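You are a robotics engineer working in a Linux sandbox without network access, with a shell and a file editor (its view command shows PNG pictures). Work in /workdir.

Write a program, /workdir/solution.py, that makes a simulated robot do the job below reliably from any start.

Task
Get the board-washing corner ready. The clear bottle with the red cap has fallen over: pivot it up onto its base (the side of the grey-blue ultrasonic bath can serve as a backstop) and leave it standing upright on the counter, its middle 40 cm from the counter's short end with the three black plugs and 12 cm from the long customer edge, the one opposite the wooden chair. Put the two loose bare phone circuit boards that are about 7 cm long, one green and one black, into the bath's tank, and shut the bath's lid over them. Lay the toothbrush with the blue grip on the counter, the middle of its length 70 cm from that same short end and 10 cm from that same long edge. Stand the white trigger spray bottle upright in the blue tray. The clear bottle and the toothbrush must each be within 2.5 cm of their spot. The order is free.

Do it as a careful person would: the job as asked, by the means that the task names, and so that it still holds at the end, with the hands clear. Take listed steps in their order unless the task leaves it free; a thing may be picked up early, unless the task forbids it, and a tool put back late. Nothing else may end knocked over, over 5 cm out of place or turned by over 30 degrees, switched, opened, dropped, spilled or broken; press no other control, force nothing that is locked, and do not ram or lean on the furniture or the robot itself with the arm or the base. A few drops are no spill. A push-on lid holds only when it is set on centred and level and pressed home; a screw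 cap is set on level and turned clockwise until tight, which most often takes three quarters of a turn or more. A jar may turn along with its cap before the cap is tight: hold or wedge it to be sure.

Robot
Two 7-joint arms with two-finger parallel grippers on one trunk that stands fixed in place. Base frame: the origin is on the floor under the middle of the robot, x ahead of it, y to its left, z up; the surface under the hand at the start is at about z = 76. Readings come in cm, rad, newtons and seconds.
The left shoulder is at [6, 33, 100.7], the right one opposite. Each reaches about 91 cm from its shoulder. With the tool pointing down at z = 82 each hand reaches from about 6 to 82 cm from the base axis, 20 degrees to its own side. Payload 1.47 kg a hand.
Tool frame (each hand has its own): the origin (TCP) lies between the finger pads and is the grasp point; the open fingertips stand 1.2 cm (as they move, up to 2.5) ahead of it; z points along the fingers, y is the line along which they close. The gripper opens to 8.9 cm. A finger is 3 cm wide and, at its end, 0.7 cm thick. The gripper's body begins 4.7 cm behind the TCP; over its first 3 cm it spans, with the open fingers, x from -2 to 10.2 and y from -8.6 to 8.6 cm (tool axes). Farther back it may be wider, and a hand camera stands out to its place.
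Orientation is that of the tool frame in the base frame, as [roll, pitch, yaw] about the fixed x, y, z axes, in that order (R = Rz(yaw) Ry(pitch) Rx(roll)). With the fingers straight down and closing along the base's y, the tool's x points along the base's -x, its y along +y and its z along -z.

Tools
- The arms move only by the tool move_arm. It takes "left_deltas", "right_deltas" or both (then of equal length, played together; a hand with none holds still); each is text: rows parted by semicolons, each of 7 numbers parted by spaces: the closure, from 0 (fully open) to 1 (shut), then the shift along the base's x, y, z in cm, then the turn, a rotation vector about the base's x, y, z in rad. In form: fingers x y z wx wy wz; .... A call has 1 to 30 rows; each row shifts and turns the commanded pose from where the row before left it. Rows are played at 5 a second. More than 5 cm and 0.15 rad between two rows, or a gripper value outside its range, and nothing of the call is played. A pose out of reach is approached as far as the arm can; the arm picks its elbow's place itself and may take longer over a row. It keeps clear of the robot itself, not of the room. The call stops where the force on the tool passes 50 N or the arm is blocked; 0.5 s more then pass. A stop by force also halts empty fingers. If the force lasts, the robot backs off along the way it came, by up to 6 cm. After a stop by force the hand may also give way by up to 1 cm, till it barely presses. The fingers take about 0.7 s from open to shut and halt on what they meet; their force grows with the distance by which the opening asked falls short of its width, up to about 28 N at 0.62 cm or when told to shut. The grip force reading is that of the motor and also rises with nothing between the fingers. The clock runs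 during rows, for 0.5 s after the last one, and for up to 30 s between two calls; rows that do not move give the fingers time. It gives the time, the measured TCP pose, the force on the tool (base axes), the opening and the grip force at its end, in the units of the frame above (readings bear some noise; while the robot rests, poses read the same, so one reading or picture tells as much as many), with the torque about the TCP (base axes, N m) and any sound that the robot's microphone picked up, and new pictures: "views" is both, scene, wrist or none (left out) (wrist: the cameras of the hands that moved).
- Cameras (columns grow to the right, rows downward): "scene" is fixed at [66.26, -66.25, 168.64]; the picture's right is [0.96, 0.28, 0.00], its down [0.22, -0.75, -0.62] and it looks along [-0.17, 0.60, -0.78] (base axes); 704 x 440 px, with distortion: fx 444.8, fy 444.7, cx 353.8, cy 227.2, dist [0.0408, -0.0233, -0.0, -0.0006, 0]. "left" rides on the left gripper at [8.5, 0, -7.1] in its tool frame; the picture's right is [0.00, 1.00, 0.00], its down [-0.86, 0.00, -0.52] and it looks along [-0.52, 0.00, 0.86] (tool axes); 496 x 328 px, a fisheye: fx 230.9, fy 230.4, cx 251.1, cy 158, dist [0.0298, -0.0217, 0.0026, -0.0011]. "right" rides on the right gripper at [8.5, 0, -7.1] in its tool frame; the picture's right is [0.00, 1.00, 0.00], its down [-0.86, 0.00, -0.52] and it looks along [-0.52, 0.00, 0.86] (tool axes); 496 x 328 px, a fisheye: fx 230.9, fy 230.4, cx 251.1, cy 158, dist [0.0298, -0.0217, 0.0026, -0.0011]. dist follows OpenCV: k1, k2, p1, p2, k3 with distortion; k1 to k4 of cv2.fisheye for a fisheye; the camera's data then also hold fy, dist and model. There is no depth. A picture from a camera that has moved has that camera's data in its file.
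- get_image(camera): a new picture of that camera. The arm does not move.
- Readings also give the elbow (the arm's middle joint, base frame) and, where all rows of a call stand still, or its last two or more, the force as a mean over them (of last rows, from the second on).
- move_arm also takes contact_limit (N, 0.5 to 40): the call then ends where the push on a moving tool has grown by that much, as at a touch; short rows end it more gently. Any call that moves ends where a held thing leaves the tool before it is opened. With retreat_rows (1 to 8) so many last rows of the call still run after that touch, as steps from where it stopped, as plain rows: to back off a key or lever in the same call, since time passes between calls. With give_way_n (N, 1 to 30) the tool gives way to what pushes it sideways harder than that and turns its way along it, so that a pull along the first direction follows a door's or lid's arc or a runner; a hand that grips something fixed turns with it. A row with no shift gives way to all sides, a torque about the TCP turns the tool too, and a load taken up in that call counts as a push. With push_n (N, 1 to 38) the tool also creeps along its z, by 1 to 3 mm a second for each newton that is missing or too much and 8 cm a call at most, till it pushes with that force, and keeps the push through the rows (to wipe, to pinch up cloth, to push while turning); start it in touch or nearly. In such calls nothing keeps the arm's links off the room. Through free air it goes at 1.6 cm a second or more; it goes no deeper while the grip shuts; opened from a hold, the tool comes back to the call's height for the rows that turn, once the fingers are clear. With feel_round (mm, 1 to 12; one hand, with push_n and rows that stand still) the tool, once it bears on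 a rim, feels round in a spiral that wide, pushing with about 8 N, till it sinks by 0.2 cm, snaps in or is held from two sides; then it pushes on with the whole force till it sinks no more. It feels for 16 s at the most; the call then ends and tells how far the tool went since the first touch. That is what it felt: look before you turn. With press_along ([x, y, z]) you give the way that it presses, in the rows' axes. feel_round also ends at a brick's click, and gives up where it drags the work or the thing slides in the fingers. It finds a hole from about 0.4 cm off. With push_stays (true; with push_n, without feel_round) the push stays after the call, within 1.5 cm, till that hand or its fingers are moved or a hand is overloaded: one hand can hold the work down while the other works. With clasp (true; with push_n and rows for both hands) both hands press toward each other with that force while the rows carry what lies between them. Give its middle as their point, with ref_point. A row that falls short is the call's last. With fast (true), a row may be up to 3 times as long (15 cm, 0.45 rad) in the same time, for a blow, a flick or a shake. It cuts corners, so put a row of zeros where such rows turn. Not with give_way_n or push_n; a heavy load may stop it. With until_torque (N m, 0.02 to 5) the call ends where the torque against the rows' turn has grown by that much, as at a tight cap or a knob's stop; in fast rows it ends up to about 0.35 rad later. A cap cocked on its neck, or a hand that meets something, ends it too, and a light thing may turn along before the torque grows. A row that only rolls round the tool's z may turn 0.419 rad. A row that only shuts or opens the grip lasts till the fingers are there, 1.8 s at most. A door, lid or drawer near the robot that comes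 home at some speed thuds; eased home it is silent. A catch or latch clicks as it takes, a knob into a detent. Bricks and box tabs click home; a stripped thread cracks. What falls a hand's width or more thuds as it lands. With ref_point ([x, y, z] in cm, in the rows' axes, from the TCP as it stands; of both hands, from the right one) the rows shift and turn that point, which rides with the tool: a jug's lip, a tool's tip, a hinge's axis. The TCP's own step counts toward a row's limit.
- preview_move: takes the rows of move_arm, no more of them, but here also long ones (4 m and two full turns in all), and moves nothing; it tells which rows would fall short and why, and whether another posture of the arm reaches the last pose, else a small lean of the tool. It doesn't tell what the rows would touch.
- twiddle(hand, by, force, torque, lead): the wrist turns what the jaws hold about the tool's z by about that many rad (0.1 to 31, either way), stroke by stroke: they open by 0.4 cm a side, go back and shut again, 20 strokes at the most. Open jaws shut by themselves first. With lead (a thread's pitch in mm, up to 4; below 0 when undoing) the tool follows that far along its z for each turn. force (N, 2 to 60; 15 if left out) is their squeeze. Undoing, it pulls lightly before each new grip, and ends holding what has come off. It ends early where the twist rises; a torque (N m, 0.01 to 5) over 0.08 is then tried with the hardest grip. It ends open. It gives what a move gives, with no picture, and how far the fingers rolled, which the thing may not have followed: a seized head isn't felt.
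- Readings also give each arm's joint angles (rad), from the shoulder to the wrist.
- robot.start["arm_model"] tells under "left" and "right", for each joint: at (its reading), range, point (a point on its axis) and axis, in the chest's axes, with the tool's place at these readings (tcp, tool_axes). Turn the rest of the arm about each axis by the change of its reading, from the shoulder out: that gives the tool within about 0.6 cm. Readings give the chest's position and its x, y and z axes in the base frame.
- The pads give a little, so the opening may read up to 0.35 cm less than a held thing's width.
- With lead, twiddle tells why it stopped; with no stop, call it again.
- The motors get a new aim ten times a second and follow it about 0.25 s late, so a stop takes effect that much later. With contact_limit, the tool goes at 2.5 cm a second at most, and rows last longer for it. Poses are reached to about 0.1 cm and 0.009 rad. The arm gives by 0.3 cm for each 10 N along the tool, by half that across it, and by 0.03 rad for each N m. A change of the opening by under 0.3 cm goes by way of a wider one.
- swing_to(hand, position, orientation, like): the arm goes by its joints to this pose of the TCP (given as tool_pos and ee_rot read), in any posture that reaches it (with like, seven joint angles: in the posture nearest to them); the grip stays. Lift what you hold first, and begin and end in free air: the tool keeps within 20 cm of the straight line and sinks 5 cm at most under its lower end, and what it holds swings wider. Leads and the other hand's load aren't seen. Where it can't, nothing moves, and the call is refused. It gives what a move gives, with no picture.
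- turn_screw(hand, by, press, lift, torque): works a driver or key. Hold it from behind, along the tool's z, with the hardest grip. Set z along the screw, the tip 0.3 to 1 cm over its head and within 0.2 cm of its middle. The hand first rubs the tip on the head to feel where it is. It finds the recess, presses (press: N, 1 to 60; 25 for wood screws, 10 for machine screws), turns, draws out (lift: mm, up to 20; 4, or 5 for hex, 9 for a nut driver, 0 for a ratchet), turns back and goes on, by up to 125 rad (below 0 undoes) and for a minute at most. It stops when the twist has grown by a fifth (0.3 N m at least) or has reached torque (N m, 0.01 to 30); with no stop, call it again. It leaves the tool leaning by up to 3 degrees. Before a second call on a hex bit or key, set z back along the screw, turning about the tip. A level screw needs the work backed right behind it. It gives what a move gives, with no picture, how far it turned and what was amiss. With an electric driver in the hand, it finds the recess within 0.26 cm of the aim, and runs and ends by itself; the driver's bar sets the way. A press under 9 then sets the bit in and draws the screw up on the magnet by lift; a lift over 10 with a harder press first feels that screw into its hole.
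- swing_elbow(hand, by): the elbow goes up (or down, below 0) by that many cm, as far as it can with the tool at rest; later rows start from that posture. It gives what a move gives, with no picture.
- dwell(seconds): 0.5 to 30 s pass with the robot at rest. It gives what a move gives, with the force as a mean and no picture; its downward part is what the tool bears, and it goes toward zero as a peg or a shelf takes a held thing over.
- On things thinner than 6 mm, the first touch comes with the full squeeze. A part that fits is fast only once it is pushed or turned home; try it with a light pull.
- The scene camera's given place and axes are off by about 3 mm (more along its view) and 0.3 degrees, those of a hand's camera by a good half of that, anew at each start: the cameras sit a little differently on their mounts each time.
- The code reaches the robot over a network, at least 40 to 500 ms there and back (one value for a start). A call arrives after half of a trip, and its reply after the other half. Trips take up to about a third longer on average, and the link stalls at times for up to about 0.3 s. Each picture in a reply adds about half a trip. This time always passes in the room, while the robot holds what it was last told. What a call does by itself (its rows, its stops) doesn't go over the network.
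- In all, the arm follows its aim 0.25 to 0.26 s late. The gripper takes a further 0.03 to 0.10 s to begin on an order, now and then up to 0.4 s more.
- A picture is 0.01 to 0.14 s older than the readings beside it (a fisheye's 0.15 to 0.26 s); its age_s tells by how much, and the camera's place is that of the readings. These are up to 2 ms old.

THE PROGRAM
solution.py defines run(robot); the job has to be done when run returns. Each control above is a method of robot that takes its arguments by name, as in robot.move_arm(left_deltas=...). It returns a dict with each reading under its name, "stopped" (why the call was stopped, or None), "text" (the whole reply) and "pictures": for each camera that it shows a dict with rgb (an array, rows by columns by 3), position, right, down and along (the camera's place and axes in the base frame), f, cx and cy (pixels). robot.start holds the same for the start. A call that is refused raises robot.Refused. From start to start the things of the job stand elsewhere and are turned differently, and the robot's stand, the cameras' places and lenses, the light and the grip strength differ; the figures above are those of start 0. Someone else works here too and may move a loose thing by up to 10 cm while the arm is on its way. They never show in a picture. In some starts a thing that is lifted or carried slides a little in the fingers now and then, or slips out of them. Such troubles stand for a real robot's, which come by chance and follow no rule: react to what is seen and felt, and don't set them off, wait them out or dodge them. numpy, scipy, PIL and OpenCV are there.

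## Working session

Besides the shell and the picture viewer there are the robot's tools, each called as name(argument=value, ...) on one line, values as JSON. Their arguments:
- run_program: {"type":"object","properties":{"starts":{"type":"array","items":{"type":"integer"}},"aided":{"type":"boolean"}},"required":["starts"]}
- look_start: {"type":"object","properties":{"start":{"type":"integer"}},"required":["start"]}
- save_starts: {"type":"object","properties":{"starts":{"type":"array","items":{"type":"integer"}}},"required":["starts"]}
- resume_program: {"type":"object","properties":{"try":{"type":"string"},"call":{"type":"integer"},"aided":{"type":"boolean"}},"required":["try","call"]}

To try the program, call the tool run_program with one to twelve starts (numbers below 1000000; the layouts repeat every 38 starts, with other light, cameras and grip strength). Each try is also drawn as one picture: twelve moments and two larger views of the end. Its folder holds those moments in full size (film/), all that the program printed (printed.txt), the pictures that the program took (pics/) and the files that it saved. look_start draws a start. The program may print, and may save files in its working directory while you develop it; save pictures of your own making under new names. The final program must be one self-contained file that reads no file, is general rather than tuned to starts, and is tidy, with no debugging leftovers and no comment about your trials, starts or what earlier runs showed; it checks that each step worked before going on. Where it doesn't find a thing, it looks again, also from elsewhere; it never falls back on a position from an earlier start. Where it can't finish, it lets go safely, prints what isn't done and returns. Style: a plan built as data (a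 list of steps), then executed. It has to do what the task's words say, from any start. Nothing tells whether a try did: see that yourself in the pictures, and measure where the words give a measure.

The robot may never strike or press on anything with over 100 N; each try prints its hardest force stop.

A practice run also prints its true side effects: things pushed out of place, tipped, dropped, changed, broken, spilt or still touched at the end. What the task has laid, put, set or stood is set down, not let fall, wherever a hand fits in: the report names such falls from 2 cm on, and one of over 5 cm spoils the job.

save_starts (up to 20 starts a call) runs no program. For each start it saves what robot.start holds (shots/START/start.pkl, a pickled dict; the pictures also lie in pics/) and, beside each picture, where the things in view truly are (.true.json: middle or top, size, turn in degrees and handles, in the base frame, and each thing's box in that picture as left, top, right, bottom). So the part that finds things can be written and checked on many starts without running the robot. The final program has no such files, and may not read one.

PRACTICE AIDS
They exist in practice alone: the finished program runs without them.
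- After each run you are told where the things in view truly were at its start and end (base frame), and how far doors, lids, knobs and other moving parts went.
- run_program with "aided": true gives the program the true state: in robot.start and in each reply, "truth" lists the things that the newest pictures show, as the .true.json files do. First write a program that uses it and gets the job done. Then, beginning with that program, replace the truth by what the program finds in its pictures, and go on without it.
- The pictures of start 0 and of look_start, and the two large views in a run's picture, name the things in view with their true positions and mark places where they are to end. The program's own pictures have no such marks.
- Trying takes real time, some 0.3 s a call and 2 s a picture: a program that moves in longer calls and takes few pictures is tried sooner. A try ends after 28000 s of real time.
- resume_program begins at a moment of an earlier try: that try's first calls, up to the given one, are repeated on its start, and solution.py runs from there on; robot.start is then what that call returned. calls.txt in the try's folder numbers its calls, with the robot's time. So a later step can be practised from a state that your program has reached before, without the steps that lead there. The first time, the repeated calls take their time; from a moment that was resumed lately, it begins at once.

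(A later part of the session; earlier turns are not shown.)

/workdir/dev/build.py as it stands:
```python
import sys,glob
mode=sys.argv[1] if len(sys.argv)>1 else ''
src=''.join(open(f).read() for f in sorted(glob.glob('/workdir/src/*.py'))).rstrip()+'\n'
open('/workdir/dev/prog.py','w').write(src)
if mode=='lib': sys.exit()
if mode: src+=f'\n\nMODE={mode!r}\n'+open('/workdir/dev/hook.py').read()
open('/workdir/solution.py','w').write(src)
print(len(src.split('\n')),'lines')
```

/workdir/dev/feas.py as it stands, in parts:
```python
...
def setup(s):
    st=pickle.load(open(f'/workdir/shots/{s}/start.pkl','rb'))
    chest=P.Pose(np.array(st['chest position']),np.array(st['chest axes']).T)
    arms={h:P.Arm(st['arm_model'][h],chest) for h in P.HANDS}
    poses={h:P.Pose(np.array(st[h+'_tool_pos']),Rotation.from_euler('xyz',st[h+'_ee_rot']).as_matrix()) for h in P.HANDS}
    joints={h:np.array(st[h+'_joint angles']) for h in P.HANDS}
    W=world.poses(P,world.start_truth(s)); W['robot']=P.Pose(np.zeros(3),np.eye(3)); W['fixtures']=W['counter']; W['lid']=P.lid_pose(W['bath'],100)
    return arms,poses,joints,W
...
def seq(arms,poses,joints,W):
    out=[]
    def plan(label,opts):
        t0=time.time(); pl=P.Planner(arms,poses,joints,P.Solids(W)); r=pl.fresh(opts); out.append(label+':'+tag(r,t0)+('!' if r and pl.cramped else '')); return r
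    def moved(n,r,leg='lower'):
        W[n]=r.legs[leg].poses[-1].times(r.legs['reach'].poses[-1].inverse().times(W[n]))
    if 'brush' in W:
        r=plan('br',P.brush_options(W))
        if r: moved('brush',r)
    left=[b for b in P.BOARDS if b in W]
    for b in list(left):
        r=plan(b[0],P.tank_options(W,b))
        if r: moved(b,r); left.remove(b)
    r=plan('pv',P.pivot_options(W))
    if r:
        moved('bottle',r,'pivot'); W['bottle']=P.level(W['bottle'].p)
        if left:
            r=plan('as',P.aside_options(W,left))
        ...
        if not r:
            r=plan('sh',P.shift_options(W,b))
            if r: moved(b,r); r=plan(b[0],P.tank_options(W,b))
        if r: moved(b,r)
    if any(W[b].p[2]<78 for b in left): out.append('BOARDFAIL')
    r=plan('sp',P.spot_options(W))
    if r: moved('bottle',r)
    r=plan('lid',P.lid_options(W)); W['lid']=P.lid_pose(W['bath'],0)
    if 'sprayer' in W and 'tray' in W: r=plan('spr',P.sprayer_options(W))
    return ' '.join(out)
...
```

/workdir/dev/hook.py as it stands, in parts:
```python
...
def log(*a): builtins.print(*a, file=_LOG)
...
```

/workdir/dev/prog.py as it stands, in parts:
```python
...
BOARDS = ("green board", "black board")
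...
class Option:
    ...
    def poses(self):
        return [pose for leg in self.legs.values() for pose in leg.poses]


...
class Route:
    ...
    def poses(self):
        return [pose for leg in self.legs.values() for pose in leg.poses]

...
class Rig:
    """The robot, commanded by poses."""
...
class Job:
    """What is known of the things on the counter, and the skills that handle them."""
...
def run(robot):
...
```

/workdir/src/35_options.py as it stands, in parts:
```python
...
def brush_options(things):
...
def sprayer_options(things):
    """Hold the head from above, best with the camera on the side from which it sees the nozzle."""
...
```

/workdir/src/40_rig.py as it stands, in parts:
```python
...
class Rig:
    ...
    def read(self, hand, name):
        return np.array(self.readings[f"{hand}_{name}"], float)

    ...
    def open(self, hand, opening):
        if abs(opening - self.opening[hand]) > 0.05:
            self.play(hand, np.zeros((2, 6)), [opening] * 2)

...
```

```bash
cd /workdir && python3 - <<'E'
s=open('dev/feas.py').read()
blk='''    if 'brush' in W:
        r=plan('br',P.brush_options(W))
        if r: moved('brush',r)
'''
s=s.replace(blk,'').replace("    if 'sprayer' in W and",blk+"    if 'sprayer' in W and").replace("W['fixtures']=W['counter']","W['fixtures']=W['clutter']=W['counter']")
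s=s.replace("r=plan('spr',P.sprayer_options(W))","r=plan('spr',P.sprayer_options(W)); out.append('n%d'%len(r.legs['carry'].poses) if r else '')")
open('dev/feas.py','w').write(s)
open('dev/hook.py','a').write('''
if MODE.startswith('slip'):
    _bring, _play = Job.bring, Rig.play
    _I = dict(done=set(), armed=None, rng=None)
    def bring(self, name, route, grip, trail):
        if _I['rng'] is None:
            _I['rng'] = np.random.default_rng(int(abs(self.things['sprayer' if 'sprayer' in self.things else 'bath'].p[:2] @ (977, 131))))
        key = name + str('tank' if route.legs['lift'].poses[0].p[2] > 95 and name in BOARDS else '')
        if key not in _I['done'] and (MODE == 'slip' or any(w in name for w in MODE.split('-')[1:])):
            _I['done'].add(key)
            way = np.array([trail[-1].p] + [p.p for leg in ('lift', 'carry') for p in route.legs[leg].poses])
            total = np.linalg.norm(np.diff(way, axis=0), axis=1).sum(); first = np.linalg.norm(way[1] - way[0])
            _I['armed'] = [0.7 * first + _I['rng'].random() * (total - 0.7 * first), grip]
            log('  INJECT', name, 'at %.1f of %.1f (lift %.1f)' % (_I['armed'][0], total, first))
        try: return _bring(self, name, route, grip, trail)
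        finally: _I['armed'] = None
    def play(self, hand, steps, openings=None, **options):
        if _I['armed'] and not openings:
            left, grip = _I['armed']; run = np.cumsum(np.linalg.norm(np.array(steps)[:, :3], axis=1))
            if run[-1] < left: _I['armed'][0] -= run[-1]
            else:
                _I['armed'] = None; k = max(0, int(np.searchsorted(run, left)) - (0 if grip.weight else 2)); shut = self.opening[hand]
                steps = np.vstack([steps, np.zeros((3, 6))])[:min(30, k + 4)]
                wide = self.read(hand, 'grip_width') + 0.45
                r = _play(self, hand, steps, [shut] * k + [wide] * (len(steps) - k), **options)
                _play(self, hand, np.zeros((3, 6)), [shut] * 3)
                if not r['stopped']: r['stopped'] = 'injected: as was asked' if grip.weight else 'injected: the held thing left the tool'
                return r
        return _play(self, hand, steps, openings, **options)
    Job.bring, Rig.play = bring, play
''')
E
python3 dev/build.py lib && time OMP_NUM_THREADS=1 python3 dev/feas.py $(seq 0 37)
```

```text
0 [35. 52.] g:L00 c0.4(0) pv:L23 c0.0(0) sp:L00 c0.9(0) lid:L21 c0.4(0) br:R00 c0.5(0) spr:R00 c0.8(0) n3
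1 [40. 47.] g:L00 c0.4(0) b:L00 c0.5(0) pv:L13 c0.2(0) sp:L00 c1.0(0) lid:L29 c0.3(0) br:R15 c0.4(0)
2 [35. 47.] g:L00 c0.4(0) b:L00 c0.4(0) pv:L13 c0.4(0) sp:L00 c1.0(0) lid:L29 c0.0(0) br:R00 c0.5(0) spr:R00 c0.9(0) n3
3 [25. 57.] g:L00 c0.3(0) b:--(0) pv:R23 c0.3(0) as:L00 c0.6(0) b:L00 c0.3(1)! sp:L00 c0.5(0) lid:L29 c0.1(0) br:R00 c0.1(0) spr:R00 c0.8(0) n3
4 [40. 52.] g:L00 c0.4(0) b:L00 c0.6(0) pv:L13 c0.1(0) sp:L00 c1.0(0) lid:L29 c0.2(0) br:R15 c0.4(0) spr:R00 c0.8(0) n4
5 [35. 52.] g:--(0) b:L00 c0.6(0) pv:L13 c0.3(0) as:L00 c0.9(0) g:L00 c0.4(0) sp:L00 c0.9(0) lid:L21 c0.4(0) br:R00 c0.5(0)
6 [35. 47.] g:--(0) b:L00 c0.7(0) pv:L13 c0.4(0) as:L00 c0.9(0) g:--(0) sh:R14 c0.2(0) g:L00 c0.4(0) sp:L00 c0.3(0) lid:L29 c0.0(0) br:R00 c0.5(0) spr:R00 c1.0(0) n3
7 [40. 47.] g:--(0) b:L00 c0.4(0) pv:L13 c0.4(0) as:L00 c1.0(0) g:L07 c0.3(0) sp:L00 c1.0(0) lid:L29 c0.3(0) br:R15 c0.4(0)
8 [30. 52.] g:L00 c0.3(1)! b:L00 c0.4(0) pv:R23 c0.7(0) sp:L00 c0.7(0) lid:L29 c0.2(0) br:R00 c0.4(0) spr:R00 c0.8(0) n3
9 [35. 57.] g:--(0) b:L00 c0.3(0) pv:L12 c0.1(0) as:L00 c0.8(0) g:--(0) sh:L30 c0.1(0) g:L00 c0.1(0) sp:L00 c0.8(0) lid:L21 c0.3(0) br:R00 c0.5(0) spr:R00 c0.5(0) n4
10 [45. 57.] g:--(0) b:L00 c0.4(0) pv:L23 c0.3(0) as:L00 c1.0(0) g:--(0) sh:L29 c0.4(0) g:L00 c0.2(0) sp:L00 c1.0(0) lid:L29 c0.3(0) br:R30 c0.1(0)
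11 [30. 62.] g:--(0) b:L00 c0.3(0)! pv:L13 c0.2(2)! as:L00 c0.3(0) g:--(0) sh:L14 c0.1(0) g:L00 c0.6(0) sp:L00 c0.5(0) lid:L29 c0.2(0) br:R00 c0.4(0) spr:R00 c1.0(0) n3
12 [40. 57.] g:L00 c0.3(0) b:--(0) pv:L13 c0.1(0) as:L00 c0.9(0) b:--(0) sh:L15 c0.2(0) b:L00 c0.6(0) sp:L00 c0.9(0) lid:L29 c0.0(0) br:R29 c0.4(1) spr:R00 c0.7(0) n3
13 [35. 52.] g:L00 c0.3(0) b:L07 c0.7(0) pv:L13 c0.2(0) sp:L00 c0.9(0) lid:L21 c0.4(0) br:R00 c0.5(0) spr:R00 c1.0(0) n3
14 [35. 52.] g:--(0) b:L00 c0.7(0) pv:L13 c0.2(0) as:L00 c0.8(0) g:--(0) sh:L42 c0.3(0)! g:L00 c0.4(0) sp:L00 c0.9(0) lid:L21 c0.4(0) br:R00 c0.5(0)
15 [35. 57.] g:L00 c0.2(0) b:--(0) pv:L13 c0.1(0) as:L00 c0.9(0) b:L00 c0.4(0) sp:L00 c0.8(0) lid:L21 c0.3(0) br:R00 c0.5(0) spr:R00 c0.9(0) n3
16 [40. 52.] g:L00 c0.5(0) b:L00 c0.3(0) pv:L13 c0.1(0) sp:L00 c1.0(0) lid:L29 c0.2(0) br:R15 c0.4(0)
17 [35. 52.] g:L00 c0.0(0) b:L00 c0.5(0) pv:L13 c0.3(0) sp:L00 c0.9(0) lid:L21 c0.4(0) br:R00 c0.5(0) spr:R00 c1.0(0) n3
18 [40. 52.] g:L00 c0.6(0) b:--(0) pv:L13 c0.1(0) as:L00 c1.0(0) b:--(0) sh:L15 c0.8(0) b:L00 c0.6(0) sp:L00 c1.0(0) lid:L29 c0.2(0) br:R15 c0.4(0)
19 [40. 52.] g:L00 c0.6(0) b:L00 c0.3(0) pv:L13 c0.1(0) sp:L00 c1.0(0) lid:L29 c0.2(0) br:R15 c0.4(0)
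20 [40. 52.] g:--(0) b:L00 c0.6(0) pv:L23 c0.0(0) as:L00 c0.9(0) g:--(0) sh:R29 c0.0(1) g:L00 c0.5(0) sp:L00 c0.9(0) lid:L29 c0.2(0) br:R15 c0.4(0) spr:R00 c0.4(0) n3
21 [40. 52.] g:L00 c0.6(0) b:L00 c0.5(0) pv:L13 c0.1(0) sp:L00 c1.0(0) lid:L29 c0.2(0) br:R15 c0.4(0)
22 [40. 47.] g:L00 c0.5(0) b:--(0) pv:L13 c0.2(0) as:L00 c1.0(0) b:--(0) sh:L15 c0.0(0) b:L00 c0.1(0) sp:L00 c1.0(0) lid:L29 c0.3(0) br:R15 c0.4(0)
23 [35. 52.] g:--(0) b:--(0) pv:L13 c0.3(0) as:L00 c1.0(0) g:L00 c0.4(0) b:L07 c0.0(0) sp:L00 c0.9(0) lid:L21 c0.4(0) br:R00 c0.5(0) spr:R00 c0.9(0) n3
24 [35. 52.] g:L00 c0.4(0) b:L00 c0.5(0) pv:L13 c0.2(0) sp:L00 c0.9(0) lid:L21 c0.4(0) br:R00 c0.5(0) spr:R00 c1.0(0) n3
25 [40. 57.] g:L00 c0.2(0) b:--(0) pv:L24 c0.1(0) as:L00 c0.8(0) b:--(0) sh:L15 c0.0(0) b:L00 c0.5(0) sp:L00 c0.8(0) lid:L29 c0.0(0) br:R29 c0.4(1) spr:R00 c0.6(0) n3
26 [30. 52.] g:L07 c0.0(0) b:--(0) pv:R23 c0.7(0) as:L00 c0.6(0) b:L00 c0.4(0) sp:R00 c1.0(0) lid:L29 c0.2(0) br:R00 c0.4(0) spr:R00 c0.6(0) n4
27 [40. 52.] g:L00 c0.5(0) b:--(0) pv:L13 c0.1(0) as:L00 c1.0(0) b:--(0) sh:L29 c0.8(0) b:L00 c0.5(0) sp:L00 c1.0(0) lid:L29 c0.2(0) br:R15 c0.4(0)
28 [35. 52.] g:L00 c0.5(0) b:L00 c0.8(0) pv:L13 c0.3(0) sp:L00 c0.9(0) lid:L21 c0.4(0) br:R00 c0.5(0) spr:R00 c0.7(0) n3
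29 [40. 52.] g:--(0) b:--(0) pv:L23 c0.2(0) as:L00 c1.0(0) g:L07 c0.1(1) b:--(0) sh:L29 c0.5(0) b:L00 c0.5(0) sp:L00 c1.0(0) lid:L29 c0.2(0) br:R15 c0.4(0)
30 [40. 52.] g:--(0) b:L00 c0.6(0) pv:L23 c0.1(0) as:L00 c1.0(0) g:--(0) sh:L14 c0.5(0) g:L00 c0.5(0) sp:L00 c1.0(0) lid:L29 c0.2(0) br:R15 c0.4(0) spr:R00 c0.9(0) n3
31 [40. 52.] g:L00 c0.6(0) b:--(0) pv:L13 c0.1(0) as:L00 c0.9(0) b:--(2) sh:L14 c0.7(0) b:L00 c0.5(0) sp:L00 c0.9(0) lid:L29 c0.2(0) br:R15 c0.4(0)
32 [68.52970773  4.90737726] g:R00 c0.8(0) b:R00 c0.7(1) pv:R23 c0.1(0) sp:R00 c0.8(0) lid:R29 c0.9(0) br:R15 c0.0(1) spr:R00 c0.8(0) n4
33 [40. 52.] g:L07 c0.4(0) b:L00 c0.4(0) pv:L13 c0.1(0) sp:L00 c1.0(0) lid:L29 c0.2(0) br:R15 c0.4(0)
34 [35. 52.] g:L07 c0.1(0) b:L00 c0.3(0) pv:L13 c0.2(0) sp:L00 c0.9(0) lid:L21 c0.4(0) br:R00 c0.5(0) spr:R00 c0.2(0) n3
35 [40. 47.] g:--(0) b:L00 c0.3(0) pv:L13 c0.2(0) as:L00 c1.0(0) g:--(0) sh:L29 c0.8(0) g:L00 c0.5(0) sp:L00 c1.0(0) lid:L29 c0.3(0) br:R16 c0.2(1)! spr:R00 c1.0(0) n1
36 [40. 57.] g:L00 c0.6(0) b:L00 c0.3(0) pv:L13 c0.1(0) sp:L00 c1.0(0) lid:L29 c0.0(0) br:R29 c0.4(0) spr:R00 c0.9(0) n3
37 [40. 52.] g:L00 c0.5(0) b:L00 c0.6(0) pv:L13 c0.1(0) sp:L00 c1.0(0) lid:L29 c0.2(0) br:R15 c0.4(0) spr:R00 c0.6(0) n3
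real	0m20.453s
user	0m40.004s
sys	0m0.115s
```

```bash
cd /workdir && python3 dev/build.py slip && cat > dev/rep.sh <<'E'
#!/bin/bash
# usage: rep.sh RUN  -> brief of each start's log
for d in /workdir/runs/$1_start*; do n=${d##*start}; echo "--- $n (layout $((n%38))) looks $(grep -c '\[look' $d/log.txt)"; grep -v '^    #\|^      \[look\|^== \|^      track\|^      detect\|^      counter\|^      tank' $d/log.txt | sed 's/; the commanded.*//; s/stopped in row [0-9]* (.* hand)//' | cut -c1-150; grep ' BAD' $d/log.txt | sort | uniq -c | sort -rn | head -4| cut -c1-130; done
E
chmod +x dev/rep.sh
```

```text
1838 lines
```

run_program(starts=[77,79,81,84,87,90,94,98,102,105,108,111], aided=true)

```text
start 77: the program ran to its end; ended at 969 s after 391 calls; force stops 0; side effects: spirit spray tipped; dead part tipped; solder reel was pushed out of place; dead part was pushed out of place; dead part was pushed out of place; scrap dish was pushed out of place; picture: runs/015_start77/film.png
truly, at the start (base frame, cm): bath fluid bottle middle [57.8, 14.9, 79.2], turned 90.0 degrees; customer side top [52.5, -33.0, 76.0], turned 90.0 degrees; corroded green phone board middle [44.3, 25.6, 76.1], turned 96.0 degrees; ultrasonic tank top [73.5, 15.0, 81.3], turned 90.0 degrees; corroded black phone board middle [53.5, 34.1, 76.1], turned 156.0 degrees; bath lid middle [67.2, 15.0, 91.7], turned to 100.0 degrees (shut 0.0, open 100.0); board brush middle [77.5, -20.0, 76.8], turned 82.0 degrees; alcohol spray middle [53.8, -67.0, 89.5], turned -140.0 degrees; blue parts tray top [62.0, -17.0, 76.3], turned 90.0 degrees; lid middle [48.6, 14.9, 79.1], turned 90.0 degrees
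truly, at the end (base frame, cm): bath fluid bottle middle [52.0, 6.9, 85.9], turned -155.0 degrees; customer side top [52.5, -33.0, 76.0], turned 90.0 degrees; bath lid middle [74.0, 15.0, 86.3], turned to -0.0 degrees (shut 0.0, open 100.0); board brush middle [56.5, -18.9, 78.0], turned 71.0 degrees; alcohol spray middle [77.1, -31.2, 79.4], turned -168.0 degrees; blue parts tray top [58.0, -16.7, 76.3], turned 71.0 degrees
truly, parts that move: bath lid turns from 0 (shut) to 100 (open) degrees: 100 at the start, -0 to 100 on the way, -0 at the end; alcohol spray trigger turns from 0 (shut) to 20 (open) degrees: -0 at the start, -0 to -0 on the way, -0 at the end; bath start key slides from 0 (shut) to 2 (open) mm: -0 at the start, -0 to -0 on the way, -0 at the end; warmer key slides from 0 (shut) to 2 (open) mm: -0 at the start, -0 to -0 on the way, -0 at the end; tweezer leg turns from 0 (shut) to 3 (open) degrees: -0 at the start, -0 to -0 on the way, -0 at the end; fan rotor turns from 0 (shut) to 360 (open) degrees: 0 at the start, 0 to 0 on the way, 0 at the end; fan key slides from 0 (shut) to 2 (open) mm: -0 at the start, -0 to -0 on the way, -0 at the end
put the green board into the tank if it lies free: the left arm stopped in row 12 (left hand): the held thing left the tool; the commanded pose is now the measured one
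put the black board into the tank if it lies free: the left arm injected: the held thing left the tool
put the black board into the tank if it lies free: the fingers did not get hold of the black board
stand the bottle on its spot: the bottle has slid down in the fingers or met something
lay the toothbrush on its spot: the right arm injected: the held thing left the tool
lay the toothbrush on its spot: the brush is not to be seen
stand the spray bottle in the tray: the sprayer has slid down in the fingers or met something
stand the spray bottle in the tray: the sprayer is not to be seen
lay the toothbrush on its spot: the brush is not to be seen
stand the spray bottle in the tray: the sprayer is not to be seen
lay the toothbrush on its spot: the brush is not to be seen
stand the spray bottle in the tray: the sprayer is not to be seen
Not done: lay the toothbrush on its spot; stand the spray bottle in the tray

start 79: the program ran to its end; ended at 1127 s after 437 calls; force stops 0; side effects: spirit spray tipped; picture: runs/015_start79/film.png
truly, at the start (base frame, cm): bath fluid bottle middle [42.7, 23.0, 79.2], turned 90.0 degrees; customer side top [37.5, -23.0, 76.0], turned 90.0 degrees; corroded green phone board middle [41.0, 46.7, 76.1], turned -50.0 degrees; ultrasonic tank top [58.6, 25.0, 81.3], turned 90.0 degrees; corroded black phone board middle [34.6, 25.8, 76.1], turned 138.0 degrees; bath lid middle [52.3, 25.0, 91.7], turned to 99.8 degrees (shut 0.0, open 100.0); board brush middle [62.5, -10.0, 76.8], turned 82.0 degrees; alcohol spray middle [40.2, -50.8, 89.5], turned -136.0 degrees; blue parts tray top [47.0, -7.0, 76.3], turned 90.0 degrees; lid middle [33.6, 23.0, 79.1], turned 90.0 degrees; blue parts tray middle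 [47.0, -7.0, 76.8], turned 90.0 degrees
truly, at the end (base frame, cm): bath fluid bottle middle [37.3, 16.9, 85.9], turned -30.0 degrees; customer side top [37.5, -23.0, 76.0], turned 90.0 degrees; ultrasonic tank top [58.6, 25.0, 81.3], turned 90.0 degrees; bath lid middle [59.1, 25.0, 86.3], turned to -0.0 degrees (shut 0.0, open 100.0); board brush middle [35.4, -13.1, 76.8], turned 93.0 degrees; alcohol spray middle [38.1, 0.8, 80.5], turned -144.0 degrees; blue parts tray top [43.3, -8.0, 76.3], turned 73.0 degrees; ultrasonic bath plug middle [57.0, 50.9, 87.5], turned 0.0 degrees
truly, parts that move: bath lid turns from 0 (shut) to 100 (open) degrees: 99.8 at the start, -0 to 99.8 on the way, -0 at the end; alcohol spray trigger turns from 0 (shut) to 20 (open) degrees: -0 at the start, -0 to -0 on the way, -0 at the end; bath start key slides from 0 (shut) to 2 (open) mm: -0 at the start, -0 to -0 on the way, -0 at the end; warmer key slides from 0 (shut) to 2 (open) mm: -0 at the start, -0 to -0 on the way, -0 at the end; tweezer leg turns from 0 (shut) to 3 (open) degrees: -0 at the start, -0 to -0 on the way, -0 at the end
put the green board into the tank if it lies free: the left arm injected: the held thing left the tool
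put the black board into the tank if it lies free: no free way to handle the black board was found
stand the bottle clear of the boards: the bottle has slid down in the fingers or met something
put the black board into the tank: the left arm injected: the held thing left the tool
lay the toothbrush on its spot: the right arm injected: the held thing left the tool
stand the spray bottle in the tray: the sprayer slipped from the fingers
stand the spray bottle in the tray: the tray is not to be seen
pivot the bottle up onto its base: the right arm fell short of its pose
pivot the bottle up onto its base: the right arm fell short of its pose
pivot the bottle up onto its base: the right arm fell short of its pose
stand the bottle on its spot: the bottle is not standing
lay the toothbrush on its spot: the brush is not to be seen
stand the spray bottle in the tray: the tray is not to be seen
stand the spray bottle in the tray: the tray is not to be seen
Not done: stand the spray bottle in the tray

start 81: the program ran to its end; ended at 806 s after 303 calls; force stops 0; side effects: none; picture: runs/015_start81/film.png
truly, at the start (base frame, cm): bath fluid bottle middle [52.7, 19.8, 79.2], turned 90.0 degrees; customer side top [47.5, -28.0, 76.0], turned 90.0 degrees; corroded green phone board middle [45.3, 21.7, 76.1], turned -21.0 degrees; ultrasonic tank top [68.5, 20.0, 81.3], turned 90.0 degrees; corroded black phone board middle [52.2, 28.7, 76.1], turned -176.0 degrees; bath lid middle [62.2, 20.0, 91.7], turned to 100.0 degrees (shut 0.0, open 100.0); board brush middle [72.5, -15.0, 76.8], turned 82.0 degrees; alcohol spray middle [39.2, -50.0, 89.5], turned 4.0 degrees; blue parts tray top [55.7, -8.6, 76.3], turned -73.0 degrees; lid middle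 [43.6, 19.7, 79.1], turned 90.0 degrees; blue parts tray middle [55.7, -8.6, 76.8], turned -73.0 degrees; alcohol spray trigger middle [35.5, -50.2, 98.5], turned to -0.0 degrees (shut 0.0, open 20.0); black phone battery middle [66.0, -12.5, 76.3], turned 86.0 degrees
truly, at the end (base frame, cm): bath fluid bottle middle [47.2, 11.9, 85.9], turned 4.0 degrees; customer side top [47.5, -28.0, 76.0], turned 90.0 degrees; bath lid middle [69.0, 20.0, 86.3], turned to -0.0 degrees (shut 0.0, open 100.0); board brush middle [62.3, -15.3, 77.3], turned 16.0 degrees; alcohol spray middle [55.7, -8.5, 89.9], turned 108.0 degrees; blue parts tray top [55.7, -7.7, 76.3], turned -72.0 degrees
truly, parts that move: bath lid turns from 0 (shut) to 100 (open) degrees: 100 at the start, -0 to 100 on the way, -0 at the end; alcohol spray trigger turns from 0 (shut) to 20 (open) degrees: -0 at the start, -0 to -0 on the way, -0 at the end; bath start key slides from 0 (shut) to 2 (open) mm: -0 at the start, -0 to -0 on the way, -0 at the end; warmer key slides from 0 (shut) to 2 (open) mm: -0 at the start, -0 to -0 on the way, -0 at the end; tweezer leg turns from 0 (shut) to 3 (open) degrees: -0 at the start, -0 to -0 on the way, -0 at the end
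put the green board into the tank if it lies free: no free way to handle the green board was found
put the black board into the tank if it lies free: the left arm injected: the held thing left the tool
put the black board into the tank if it lies free: no free way to handle the black board was found
stand the bottle clear of the boards: the bottle has slid down in the fingers or met something
put the green board into the tank: the fingers did not get hold of the green board
put the green board into the tank: the left arm stopped in row 19 (left hand): the held thing left the tool; the commanded pose is now the measured one
put the black board into the tank: the left arm injected: the held thing left the tool
lay the toothbrush on its spot: the right arm injected: the held thing left the tool
lay the toothbrush on its spot: the brush is not to be seen
stand the spray bottle in the tray: the sprayer has slid down in the fingers or met something
lay the toothbrush on its spot: no free way to handle the brush was found
lay the toothbrush on its spot: no free way to handle the brush was found
Not done: lay the toothbrush on its spot

start 84: the program ran to its end; ended at 589 s after 272 calls; force stops 0; side effects: wet board was dropped, not set down; wet board was dropped, not set down; picture: runs/015_start84/film.png
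truly, at the start (base frame, cm): bath fluid bottle middle [47.8, 19.9, 79.2], turned 90.0 degrees; customer side top [42.5, -28.0, 76.0], turned 90.0 degrees; corroded green phone board middle [33.6, 25.4, 76.1], turned -111.0 degrees; ultrasonic tank top [63.5, 20.0, 81.3], turned 90.0 degrees; corroded black phone board middle [43.7, 28.3, 76.1], turned -156.0 degrees; bath lid middle [57.2, 20.0, 91.7], turned to 100.0 degrees (shut 0.0, open 100.0); board brush middle [67.5, -15.0, 76.8], turned 82.0 degrees; alcohol spray middle [46.2, -39.9, 89.5], turned -173.0 degrees; blue parts tray top [51.7, -20.9, 76.3], turned -81.0 degrees; lid middle [38.6, 19.9, 79.1], turned 90.0 degrees; alcohol spray trigger middle [49.8, -39.4, 98.5], turned to -0.0 degrees (shut 0.0, open 20.0); ultrasonic bath plug middle [62.0, 45.9, 87.5], turned 0.0 degrees; ultrasonic bath middle [63.5, 17.3, 80.9], turned 90.0 degrees; blue parts tray middle [51.7, -20.9, 76.8], turned -81.0 degrees; bath start key middle [66.1, 9.3, 83.1], slid to -0.0 (shut 0.0, open 0.2); ultrasonic bath cord middle [62.4, 38.7, 78.0]
truly, at the end (base frame, cm): bath fluid bottle middle [42.1, 11.8, 85.9], turned 28.0 degrees; customer side top [42.5, -28.0, 76.0], turned 90.0 degrees; bath lid middle [64.0, 20.0, 86.3], turned to -0.0 degrees (shut 0.0, open 100.0); board brush middle [63.7, -15.4, 77.4], turned 77.0 degrees; alcohol spray middle [51.8, -21.4, 89.9], turned 100.0 degrees; blue parts tray top [51.7, -20.9, 76.3], turned -81.0 degrees
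truly, parts that move: bath lid turns from 0 (shut) to 100 (open) degrees: 100 at the start, -0 to 100 on the way, -0 at the end; alcohol spray trigger turns from 0 (shut) to 20 (open) degrees: -0 at the start, -0 to -0 on the way, -0 at the end; bath start key slides from 0 (shut) to 2 (open) mm: -0 at the start, -0 to -0 on the way, -0 at the end; warmer key slides from 0 (shut) to 2 (open) mm: -0 at the start, -0 to -0 on the way, -0 at the end; tweezer leg turns from 0 (shut) to 3 (open) degrees: -0 at the start, -0 to -0 on the way, -0 at the end
put the green board into the tank if it lies free: the left arm injected: the held thing left the tool
put the green board into the tank if it lies free: no free way to handle the green board was found
put the black board into the tank if it lies free: the left arm injected: the held thing left the tool
stand the bottle on its spot: the bottle has slid down in the fingers or met something
lay the toothbrush on its spot: the right arm injected: the held thing left the tool
lay the toothbrush on its spot: the fingers did not get hold of the brush
lay the toothbrush on its spot: the fingers did not get hold of the brush
lay the toothbrush on its spot: the fingers did not get hold of the brush
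stand the spray bottle in the tray: the sprayer has slid down in the fingers or met something
lay the toothbrush on its spot: no free way to handle the brush was found
lay the toothbrush on its spot: no free way to handle the brush was found
Not done: lay the toothbrush on its spot

start 87: the program ran to its end; ended at 619 s after 293 calls; force stops 0; side effects: none; picture: runs/015_start87/film.png
truly, at the start (base frame, cm): bath fluid bottle middle [47.8, 29.9, 79.2], turned 90.0 degrees; customer side top [42.5, -18.0, 76.0], turned 90.0 degrees; corroded green phone board middle [51.8, 36.8, 76.1], turned 164.0 degrees; ultrasonic tank top [63.5, 30.0, 81.3], turned 90.0 degrees; corroded black phone board middle [33.5, 39.5, 76.1], turned -136.0 degrees; bath lid middle [57.2, 30.0, 91.7], turned to 100.0 degrees (shut 0.0, open 100.0); board brush middle [67.5, -5.0, 76.8], turned 82.0 degrees; alcohol spray middle [52.2, -52.8, 89.5], turned -129.0 degrees; blue parts tray top [50.2, -3.7, 76.3], turned 79.0 degrees; blue parts tray middle [50.2, -3.7, 76.8], turned 79.0 degrees; lid middle [38.6, 29.9, 79.1], turned 90.0 degrees; black phone battery middle [61.0, -2.5, 76.3], turned 86.0 degrees; white phone battery middle [62.5, -10.0, 76.3], turned 98.0 degrees; blue phone battery middle [61.5, 7.5, 76.3], turned 104.0 degrees; solder reel middle [66.8, -17.5, 77.5], turned 90.0 degrees; dead camera module middle [61.1, -23.9, 76.7], turned -180.0 degrees
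truly, at the end (base frame, cm): bath fluid bottle middle [42.0, 21.9, 85.9], turned -154.0 degrees; customer side top [42.5, -18.0, 76.0], turned 90.0 degrees; bath lid middle [64.0, 30.0, 86.3], turned to -0.0 degrees (shut 0.0, open 100.0); board brush middle [56.6, -4.9, 76.8], turned 80.0 degrees; alcohol spray middle [49.8, -3.3, 89.9], turned -101.0 degrees; blue parts tray top [50.2, -3.7, 76.3], turned 79.0 degrees
truly, parts that move: bath lid turns from 0 (shut) to 100 (open) degrees: 100 at the start, -0 to 100 on the way, -0 at the end; alcohol spray trigger turns from 0 (shut) to 20 (open) degrees: -0 at the start, -0 to -0 on the way, -0 at the end; bath start key slides from 0 (shut) to 2 (open) mm: -0 at the start, -0 to -0 on the way, -0 at the end; warmer key slides from 0 (shut) to 2 (open) mm: -0 at the start, -0 to -0 on the way, -0 at the end; tweezer leg turns from 0 (shut) to 3 (open) degrees: -0 at the start, -0 to -0 on the way, -0 at the end; fan key slides from 0 (shut) to 2 (open) mm: -0 at the start, -0 to -0 on the way, -0 at the end
put the green board into the tank if it lies free: no free way to handle the green board was found
put the black board into the tank if it lies free: the left arm injected: the held thing left the tool
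stand the bottle clear of the boards: the bottle has slid down in the fingers or met something
put the green board into the tank: the left arm injected: the held thing left the tool
put the green board into the tank: the left arm stopped in row 12 (left hand): the held thing left the tool; the commanded pose is now the measured one
lay the toothbrush on its spot: the right arm injected: the held thing left the tool
lay the toothbrush on its spot: no free way to handle the brush was found
stand the spray bottle in the tray: the sprayer has slid down in the fingers or met something
lay the toothbrush on its spot: no free way to handle the brush was found
lay the toothbrush on its spot: no free way to handle the brush was found
Not done: lay the toothbrush on its spot

start 90: the program ran to its end; ended at 1467 s after 476 calls; force stops 0; side effects: battery was pushed out of place; picture: runs/015_start90/film.png
truly, at the start (base frame, cm): bath fluid bottle middle [52.2, 19.9, 79.3], turned 89.0 degrees; customer side top [47.5, -28.0, 76.0], turned 90.0 degrees; corroded green phone board middle [58.5, 21.3, 76.2], turned -104.0 degrees; ultrasonic tank top [68.5, 20.0, 81.3], turned 90.0 degrees; corroded black phone board middle [54.6, 41.5, 76.1], turned -178.0 degrees; bath lid middle [62.2, 20.0, 91.7], turned to 100.0 degrees (shut 0.0, open 100.0); board brush middle [72.5, -15.0, 76.8], turned 82.0 degrees; alcohol spray middle [43.6, -46.2, 89.5], turned 80.0 degrees; blue parts tray top [55.3, -12.4, 76.3], turned 74.0 degrees; lid middle [43.1, 20.0, 78.8], turned 89.0 degrees; blue parts tray middle [55.3, -12.4, 76.8], turned 74.0 degrees; alcohol spray trigger middle [42.9, -49.8, 98.5], turned to -0.0 degrees (shut 0.0, open 20.0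); black phone battery middle [66.0, -12.5, 76.3], turned 86.0 degrees; blue phone battery middle [66.5, -2.5, 76.3], turned 104.0 degrees; white phone battery middle [67.5, -20.0, 76.3], turned 98.0 degrees
truly, at the end (base frame, cm): bath fluid bottle middle [45.5, 11.8, 85.9], turned -17.0 degrees; customer side top [47.5, -28.0, 76.0], turned 90.0 degrees; ultrasonic tank top [68.5, 20.0, 81.3], turned 90.0 degrees; corroded black phone board middle [68.5, 19.6, 81.5], turned -89.0 degrees; bath lid middle [62.2, 20.0, 91.7], turned to 100.0 degrees (shut 0.0, open 100.0); board brush middle [52.9, -22.9, 76.7], turned 127.0 degrees; alcohol spray middle [59.1, -9.9, 89.9], turned 52.0 degrees; blue parts tray top [57.7, -9.8, 76.3], turned 54.0 degrees
truly, parts that move: bath lid turns from 0 (shut) to 100 (open) degrees: 100 at the start, 100 to 100 on the way, 100 at the end; alcohol spray trigger turns from 0 (shut) to 20 (open) degrees: -0 at the start, -0 to -0 on the way, -0 at the end; bath start key slides from 0 (shut) to 2 (open) mm: -0 at the start, -0 to -0 on the way, -0 at the end; warmer key slides from 0 (shut) to 2 (open) mm: -0 at the start, -0 to -0 on the way, -0 at the end; tweezer leg turns from 0 (shut) to 3 (open) degrees: -0 at the start, -0 to -0 on the way, -0 at the end
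put the green board into the tank if it lies free: the left arm injected: the held thing left the tool
put the black board into the tank if it lies free: the black board is not to be seen
stand the bottle clear of the boards: the bottle has slid down in the fingers or met something
stand the bottle clear of the boards: the bottle is not standing
put the black board into the tank: the black board is not to be seen
stand the bottle on its spot: the bottle is not standing
shut the lid: a board is still outside the tank
lay the toothbrush on its spot: the right arm injected: the held thing left the tool
lay the toothbrush on its spot: the brush is not to be seen
stand the spray bottle in the tray: no free way to handle the sprayer was found
put the black board into the tank if it lies free: the black board is not to be seen
put the black board into the tank: the black board is not to be seen
shut the lid: a board is still outside the tank
lay the toothbrush on its spot: the brush is not to be seen
stand the spray bottle in the tray: no free way to handle the sprayer was found
put the black board into the tank if it lies free: the black board is not to be seen
put the black board into the tank: the black board is not to be seen
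shut the lid: a board is still outside the tank
lay the toothbrush on its spot: no free way to handle the brush was found
stand the spray bottle in the tray: the sprayer has slid down in the fingers or met something
Not done: put the black board into the tank; shut the lid; lay the toothbrush on its spot

start 94: the program ran to its end; ended at 770 s after 355 calls; force stops 0; side effects: none; picture: runs/015_start94/film.png
truly, at the start (base frame, cm): bath fluid bottle middle [57.8, 19.9, 79.2], turned 90.0 degrees; customer side top [52.5, -28.0, 76.0], turned 90.0 degrees; corroded green phone board middle [51.1, 28.6, 76.1], turned 23.0 degrees; ultrasonic tank top [73.5, 20.0, 81.3], turned 90.0 degrees; corroded black phone board middle [63.9, 40.4, 76.1], turned -112.0 degrees; bath lid middle [67.2, 20.0, 91.7], turned to 100.0 degrees (shut 0.0, open 100.0); board brush middle [77.5, -15.0, 76.8], turned 82.0 degrees; alcohol spray middle [44.9, -51.0, 89.5], turned -30.0 degrees; blue parts tray top [62.0, -12.0, 76.3], turned 90.0 degrees; lid middle [48.6, 19.9, 79.1], turned 90.0 degrees; alcohol spray trigger middle [41.7, -49.1, 98.5], turned to -0.0 degrees (shut 0.0, open 20.0)
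truly, at the end (base frame, cm): bath fluid bottle middle [52.3, 11.7, 85.9], turned 5.0 degrees; customer side top [52.5, -28.0, 76.0], turned 90.0 degrees; ultrasonic tank top [73.5, 20.0, 81.3], turned 90.0 degrees; bath lid middle [74.0, 20.0, 86.3], turned to -0.0 degrees (shut 0.0, open 100.0); board brush middle [50.1, -18.2, 76.8], turned 77.0 degrees; alcohol spray middle [64.1, -7.5, 89.9], turned -89.0 degrees; blue parts tray top [64.0, -8.4, 76.3], turned 90.0 degrees
truly, parts that move: bath lid turns from 0 (shut) to 100 (open) degrees: 100 at the start, -0 to 100 on the way, -0 at the end; alcohol spray trigger turns from 0 (shut) to 20 (open) degrees: -0 at the start, -0 to -0 on the way, -0 at the end; bath start key slides from 0 (shut) to 2 (open) mm: -0 at the start, -0 to -0 on the way, -0 at the end; warmer key slides from 0 (shut) to 2 (open) mm: -0 at the start, -0 to -0 on the way, -0 at the end; tweezer leg turns from 0 (shut) to 3 (open) degrees: -0 at the start, -0 to -0 on the way, -0 at the end
put the green board into the tank if it lies free: the left arm stopped in row 17 (left hand): the held thing left the tool; the commanded pose is now the measured one
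put the black board into the tank if it lies free: no free way to handle the black board was found
put the black board into the tank: the left arm injected: the held thing left the tool
put the black board into the tank: the fingers did not get hold of the black board
put the black board into the tank: the left arm injected: the held thing left the tool
stand the bottle on its spot: the bottle is not standing
lay the toothbrush on its spot: the right arm injected: the held thing left the tool
lay the toothbrush on its spot: the fingers did not get hold of the brush
lay the toothbrush on its spot: the fingers did not get hold of the brush
stand the spray bottle in the tray: the sprayer has slid down in the fingers or met something
pivot the bottle up onto its base: the bottle is not to be seen
stand the bottle on its spot: the bottle is not to be seen
stand the bottle on its spot: the bottle has slid down in the fingers or met something
All steps are done.

start 98: the program ran to its end; ended at 1440 s after 539 calls; force stops 0; side effects: spirit spray tipped; solder reel was pushed out of place; wet board was dropped, not set down; wet board was dropped, not set down; picture: runs/015_start98/film.png
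truly, at the start (base frame, cm): bath fluid bottle middle [57.8, 14.9, 79.2], turned 90.0 degrees; customer side top [52.5, -33.0, 76.0], turned 90.0 degrees; corroded green phone board middle [53.3, 27.3, 76.1], turned -39.0 degrees; ultrasonic tank top [73.5, 15.0, 81.3], turned 90.0 degrees; corroded black phone board middle [64.5, 26.8, 76.1], turned -93.0 degrees; bath lid middle [67.2, 15.0, 91.7], turned to 100.0 degrees (shut 0.0, open 100.0); board brush middle [77.5, -20.0, 76.8], turned 82.0 degrees; alcohol spray middle [63.1, -67.7, 89.5], turned 128.0 degrees; blue parts tray top [60.8, -25.3, 76.3], turned -100.0 degrees; lid middle [48.6, 14.9, 79.1], turned 90.0 degrees; blue parts tray middle [60.8, -25.3, 76.8], turned -100.0 degrees
truly, at the end (base frame, cm): bath fluid bottle middle [52.2, 6.7, 85.9], turned -155.0 degrees; customer side top [52.5, -33.0, 76.0], turned 90.0 degrees; bath lid middle [74.0, 15.0, 86.3], turned to -0.0 degrees (shut 0.0, open 100.0); board brush middle [59.9, -21.6, 78.0], turned 72.0 degrees; alcohol spray middle [79.9, -23.4, 79.1], turned 85.0 degrees; blue parts tray top [61.7, -25.3, 76.3], turned -100.0 degrees
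truly, parts that move: bath lid turns from 0 (shut) to 100 (open) degrees: 100 at the start, -0 to 100 on the way, -0 at the end; bath start key slides from 0 (shut) to 2 (open) mm: -0 at the start, -0 to -0 on the way, -0 at the end; alcohol spray trigger turns from 0 (shut) to 20 (open) degrees: -0 at the start, -0 to -0 on the way, -0 at the end; warmer key slides from 0 (shut) to 2 (open) mm: -0 at the start, -0 to -0 on the way, -0 at the end; tweezer leg turns from 0 (shut) to 3 (open) degrees: -0 at the start, -0 to -0 on the way, -0 at the end; fan key slides from 0 (shut) to 2 (open) mm: -0 at the start, -0 to -0 on the way, -0 at the end
put the green board into the tank if it lies free: the left arm injected: the held thing left the tool
put the green board into the tank if it lies free: no free way to handle the green board was found
put the black board into the tank if it lies free: no free way to handle the black board was found
pivot the bottle up onto its base: the bottle is standing already
stand the bottle clear of the boards: the bottle has slid down in the fingers or met something
put the green board into the tank: the left arm injected: the held thing left the tool
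put the black board into the tank: the left arm injected: the held thing left the tool
put the black board into the tank: the left arm injected: the held thing left the tool
stand the bottle on its spot: the bottle is not standing
lay the toothbrush on its spot: the right arm injected: the held thing left the tool
lay the toothbrush on its spot: the brush is not to be seen
stand the spray bottle in the tray: the sprayer has slid down in the fingers or met something
stand the spray bottle in the tray: the sprayer is not to be seen
pivot the bottle up onto its base: the bottle is not to be seen
lay the toothbrush on its spot: the brush is not to be seen
stand the spray bottle in the tray: the sprayer is not to be seen
lay the toothbrush on its spot: the brush is not to be seen
stand the spray bottle in the tray: the sprayer is not to be seen
Not done: lay the toothbrush on its spot; stand the spray bottle in the tray

start 102: the program ran to its end; ended at 590 s after 257 calls; force stops 0; side effects: none; picture: runs/015_start102/film.png
truly, at the start (base frame, cm): bath fluid bottle middle [47.8, 19.9, 79.2], turned 90.0 degrees; customer side top [42.5, -28.0, 76.0], turned 90.0 degrees; corroded green phone board middle [37.2, 35.1, 76.1], turned -71.0 degrees; ultrasonic tank top [63.5, 20.0, 81.3], turned 90.0 degrees; corroded black phone board middle [42.4, 24.4, 76.1], turned -79.0 degrees; bath lid middle [57.2, 20.0, 91.7], turned to 100.0 degrees (shut 0.0, open 100.0); board brush middle [67.5, -15.0, 76.8], turned 82.0 degrees; alcohol spray middle [35.1, -41.5, 89.5], turned -90.0 degrees; blue parts tray top [51.1, -12.4, 76.3], turned 99.0 degrees; alcohol spray trigger middle [35.1, -37.9, 98.5], turned to -0.0 degrees (shut 0.0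, open 20.0); lid middle [38.6, 19.9, 79.1], turned 90.0 degrees; blue parts tray middle [51.1, -12.4, 76.8], turned 99.0 degrees; ultrasonic bath plug middle [62.0, 45.9, 87.5], turned 0.0 degrees; ultrasonic bath middle [63.5, 17.2, 80.9], turned 90.0 degrees; bath start key middle [66.1, 9.3, 83.1], slid to -0.0 (shut 0.0, open 0.2); ultrasonic bath cord middle [62.4, 38.7, 78.0]
truly, at the end (base frame, cm): bath fluid bottle middle [42.3, 12.0, 85.9], turned 4.0 degrees; customer side top [42.5, -28.0, 76.0], turned 90.0 degrees; corroded green phone board middle [64.1, 21.1, 81.5], turned -84.0 degrees; ultrasonic tank top [63.5, 20.0, 81.3], turned 90.0 degrees; corroded black phone board middle [63.5, 19.8, 81.8], turned 92.0 degrees; bath lid middle [57.2, 20.0, 91.7], turned to 100.0 degrees (shut 0.0, open 100.0); board brush middle [67.4, -15.0, 76.8], turned 81.0 degrees; alcohol spray middle [51.1, -12.1, 89.9], turned -81.0 degrees; blue parts tray top [51.1, -12.4, 76.3], turned 99.0 degrees
truly, parts that move: bath lid turns from 0 (shut) to 100 (open) degrees: 100 at the start, 100 to 100 on the way, 100 at the end; alcohol spray trigger turns from 0 (shut) to 20 (open) degrees: -0 at the start, -0 to -0 on the way, -0 at the end; bath start key slides from 0 (shut) to 2 (open) mm: -0 at the start, -0 to -0 on the way, -0 at the end; warmer key slides from 0 (shut) to 2 (open) mm: -0 at the start, -0 to -0 on the way, -0 at the end; tweezer leg turns from 0 (shut) to 3 (open) degrees: -0 at the start, -0 to -0 on the way, -0 at the end
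put the green board into the tank if it lies free: the left arm injected: the held thing left the tool
put the green board into the tank if it lies free: no free way to handle the green board was found
put the black board into the tank if it lies free: no free way to handle the black board was found
stand the bottle clear of the boards: the bottle has slid down in the fingers or met something
put the green board into the tank: no free way to handle the green board was found
put the black board into the tank: the left arm injected: the held thing left the tool
shut the lid: a board is still outside the tank
lay the toothbrush on its spot: the right arm stopped in row 3 (right hand): the held thing left the tool; the commanded pose is now the measured one
lay the toothbrush on its spot: the right arm stopped in row 3 (right hand): the held thing left the tool; the commanded pose is now the measured one
lay the toothbrush on its spot: the fingers did not get hold of the brush
lay the toothbrush on its spot: the fingers did not get hold of the brush
stand the spray bottle in the tray: the sprayer slipped from the fingers
put the green board into the tank if it lies free: no free way to handle the green board was found
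put the green board into the tank: no free way to handle the green board was found
shut the lid: a board is still outside the tank
lay the toothbrush on its spot: no free way to handle the brush was found
put the green board into the tank if it lies free: no free way to handle the green board was found
put the green board into the tank: no free way to handle the green board was found
shut the lid: a board is still outside the tank
lay the toothbrush on its spot: no free way to handle the brush was found
Not done: put the green board into the tank; shut the lid; lay the toothbrush on its spot

start 105: the program ran to its end; ended at 655 s after 283 calls; force stops 0; side effects: none; picture: runs/015_start105/film.png
truly, at the start (base frame, cm): bath fluid bottle middle [57.8, 19.9, 79.2], turned 90.0 degrees; customer side top [52.5, -28.0, 76.0], turned 90.0 degrees; corroded green phone board middle [55.0, 27.4, 76.1], turned -99.0 degrees; ultrasonic tank top [73.5, 20.0, 81.3], turned 90.0 degrees; corroded black phone board middle [64.3, 42.5, 76.1], turned 141.0 degrees; bath lid middle [67.2, 20.0, 91.7], turned to 100.0 degrees (shut 0.0, open 100.0); board brush middle [77.5, -15.0, 76.8], turned 82.0 degrees; alcohol spray middle [64.2, -57.6, 89.5], turned 55.0 degrees; blue parts tray top [62.0, -12.0, 76.3], turned 90.0 degrees; lid middle [48.6, 19.9, 79.1], turned 90.0 degrees; blue parts tray middle [62.0, -12.0, 76.8], turned 90.0 degrees
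truly, at the end (base frame, cm): bath fluid bottle middle [52.4, 11.9, 85.9], turned 3.0 degrees; customer side top [52.5, -28.0, 76.0], turned 90.0 degrees; corroded green phone board middle [73.4, 18.1, 81.5], turned 75.0 degrees; ultrasonic tank top [73.5, 20.0, 81.3], turned 90.0 degrees; corroded black phone board middle [74.3, 20.2, 81.8], turned -88.0 degrees; bath lid middle [67.2, 20.0, 91.7], turned to 100.0 degrees (shut 0.0, open 100.0); board brush middle [74.2, -15.3, 77.3], turned 80.0 degrees; alcohol spray middle [62.1, -12.3, 89.9], turned 90.0 degrees; blue parts tray top [62.0, -12.0, 76.3], turned 90.0 degrees
truly, parts that move: bath lid turns from 0 (shut) to 100 (open) degrees: 100 at the start, 100 to 100 on the way, 100 at the end; alcohol spray trigger turns from 0 (shut) to 20 (open) degrees: -0 at the start, -0 to -0 on the way, -0 at the end; bath start key slides from 0 (shut) to 2 (open) mm: -0 at the start, -0 to -0 on the way, -0 at the end; warmer key slides from 0 (shut) to 2 (open) mm: -0 at the start, -0 to -0 on the way, -0 at the end; tweezer leg turns from 0 (shut) to 3 (open) degrees: -0 at the start, -0 to -0 on the way, -0 at the end
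put the green board into the tank if it lies free: no free way to handle the green board was found
put the black board into the tank if it lies free: no free way to handle the black board was found
stand the bottle clear of the boards: the bottle has slid down in the fingers or met something
put the green board into the tank: the left arm injected: the held thing left the tool
put the green board into the tank: the left arm stopped in row 26 (left hand): the held thing left the tool; the commanded pose is now the measured one
put the green board into the tank: no free way to handle the green board was found
put the black board into the tank: the left arm injected: the held thing left the tool
put the black board into the tank: the left arm injected: the held thing left the tool
shut the lid: a board is still outside the tank
lay the toothbrush on its spot: the right arm injected: the held thing left the tool
lay the toothbrush on its spot: the fingers did not get hold of the brush
lay the toothbrush on its spot: the fingers did not get hold of the brush
lay the toothbrush on its spot: the fingers did not get hold of the brush
stand the spray bottle in the tray: the sprayer has slid down in the fingers or met something
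put the green board into the tank if it lies free: no free way to handle the green board was found
put the green board into the tank: no free way to handle the green board was found
shut the lid: a board is still outside the tank
lay the toothbrush on its spot: no free way to handle the brush was found
put the green board into the tank if it lies free: no free way to handle the green board was found
put the green board into the tank: no free way to handle the green board was found
shut the lid: a board is still outside the tank
lay the toothbrush on its spot: no free way to handle the brush was found
Not done: put the green board into the tank; shut the lid; lay the toothbrush on its spot

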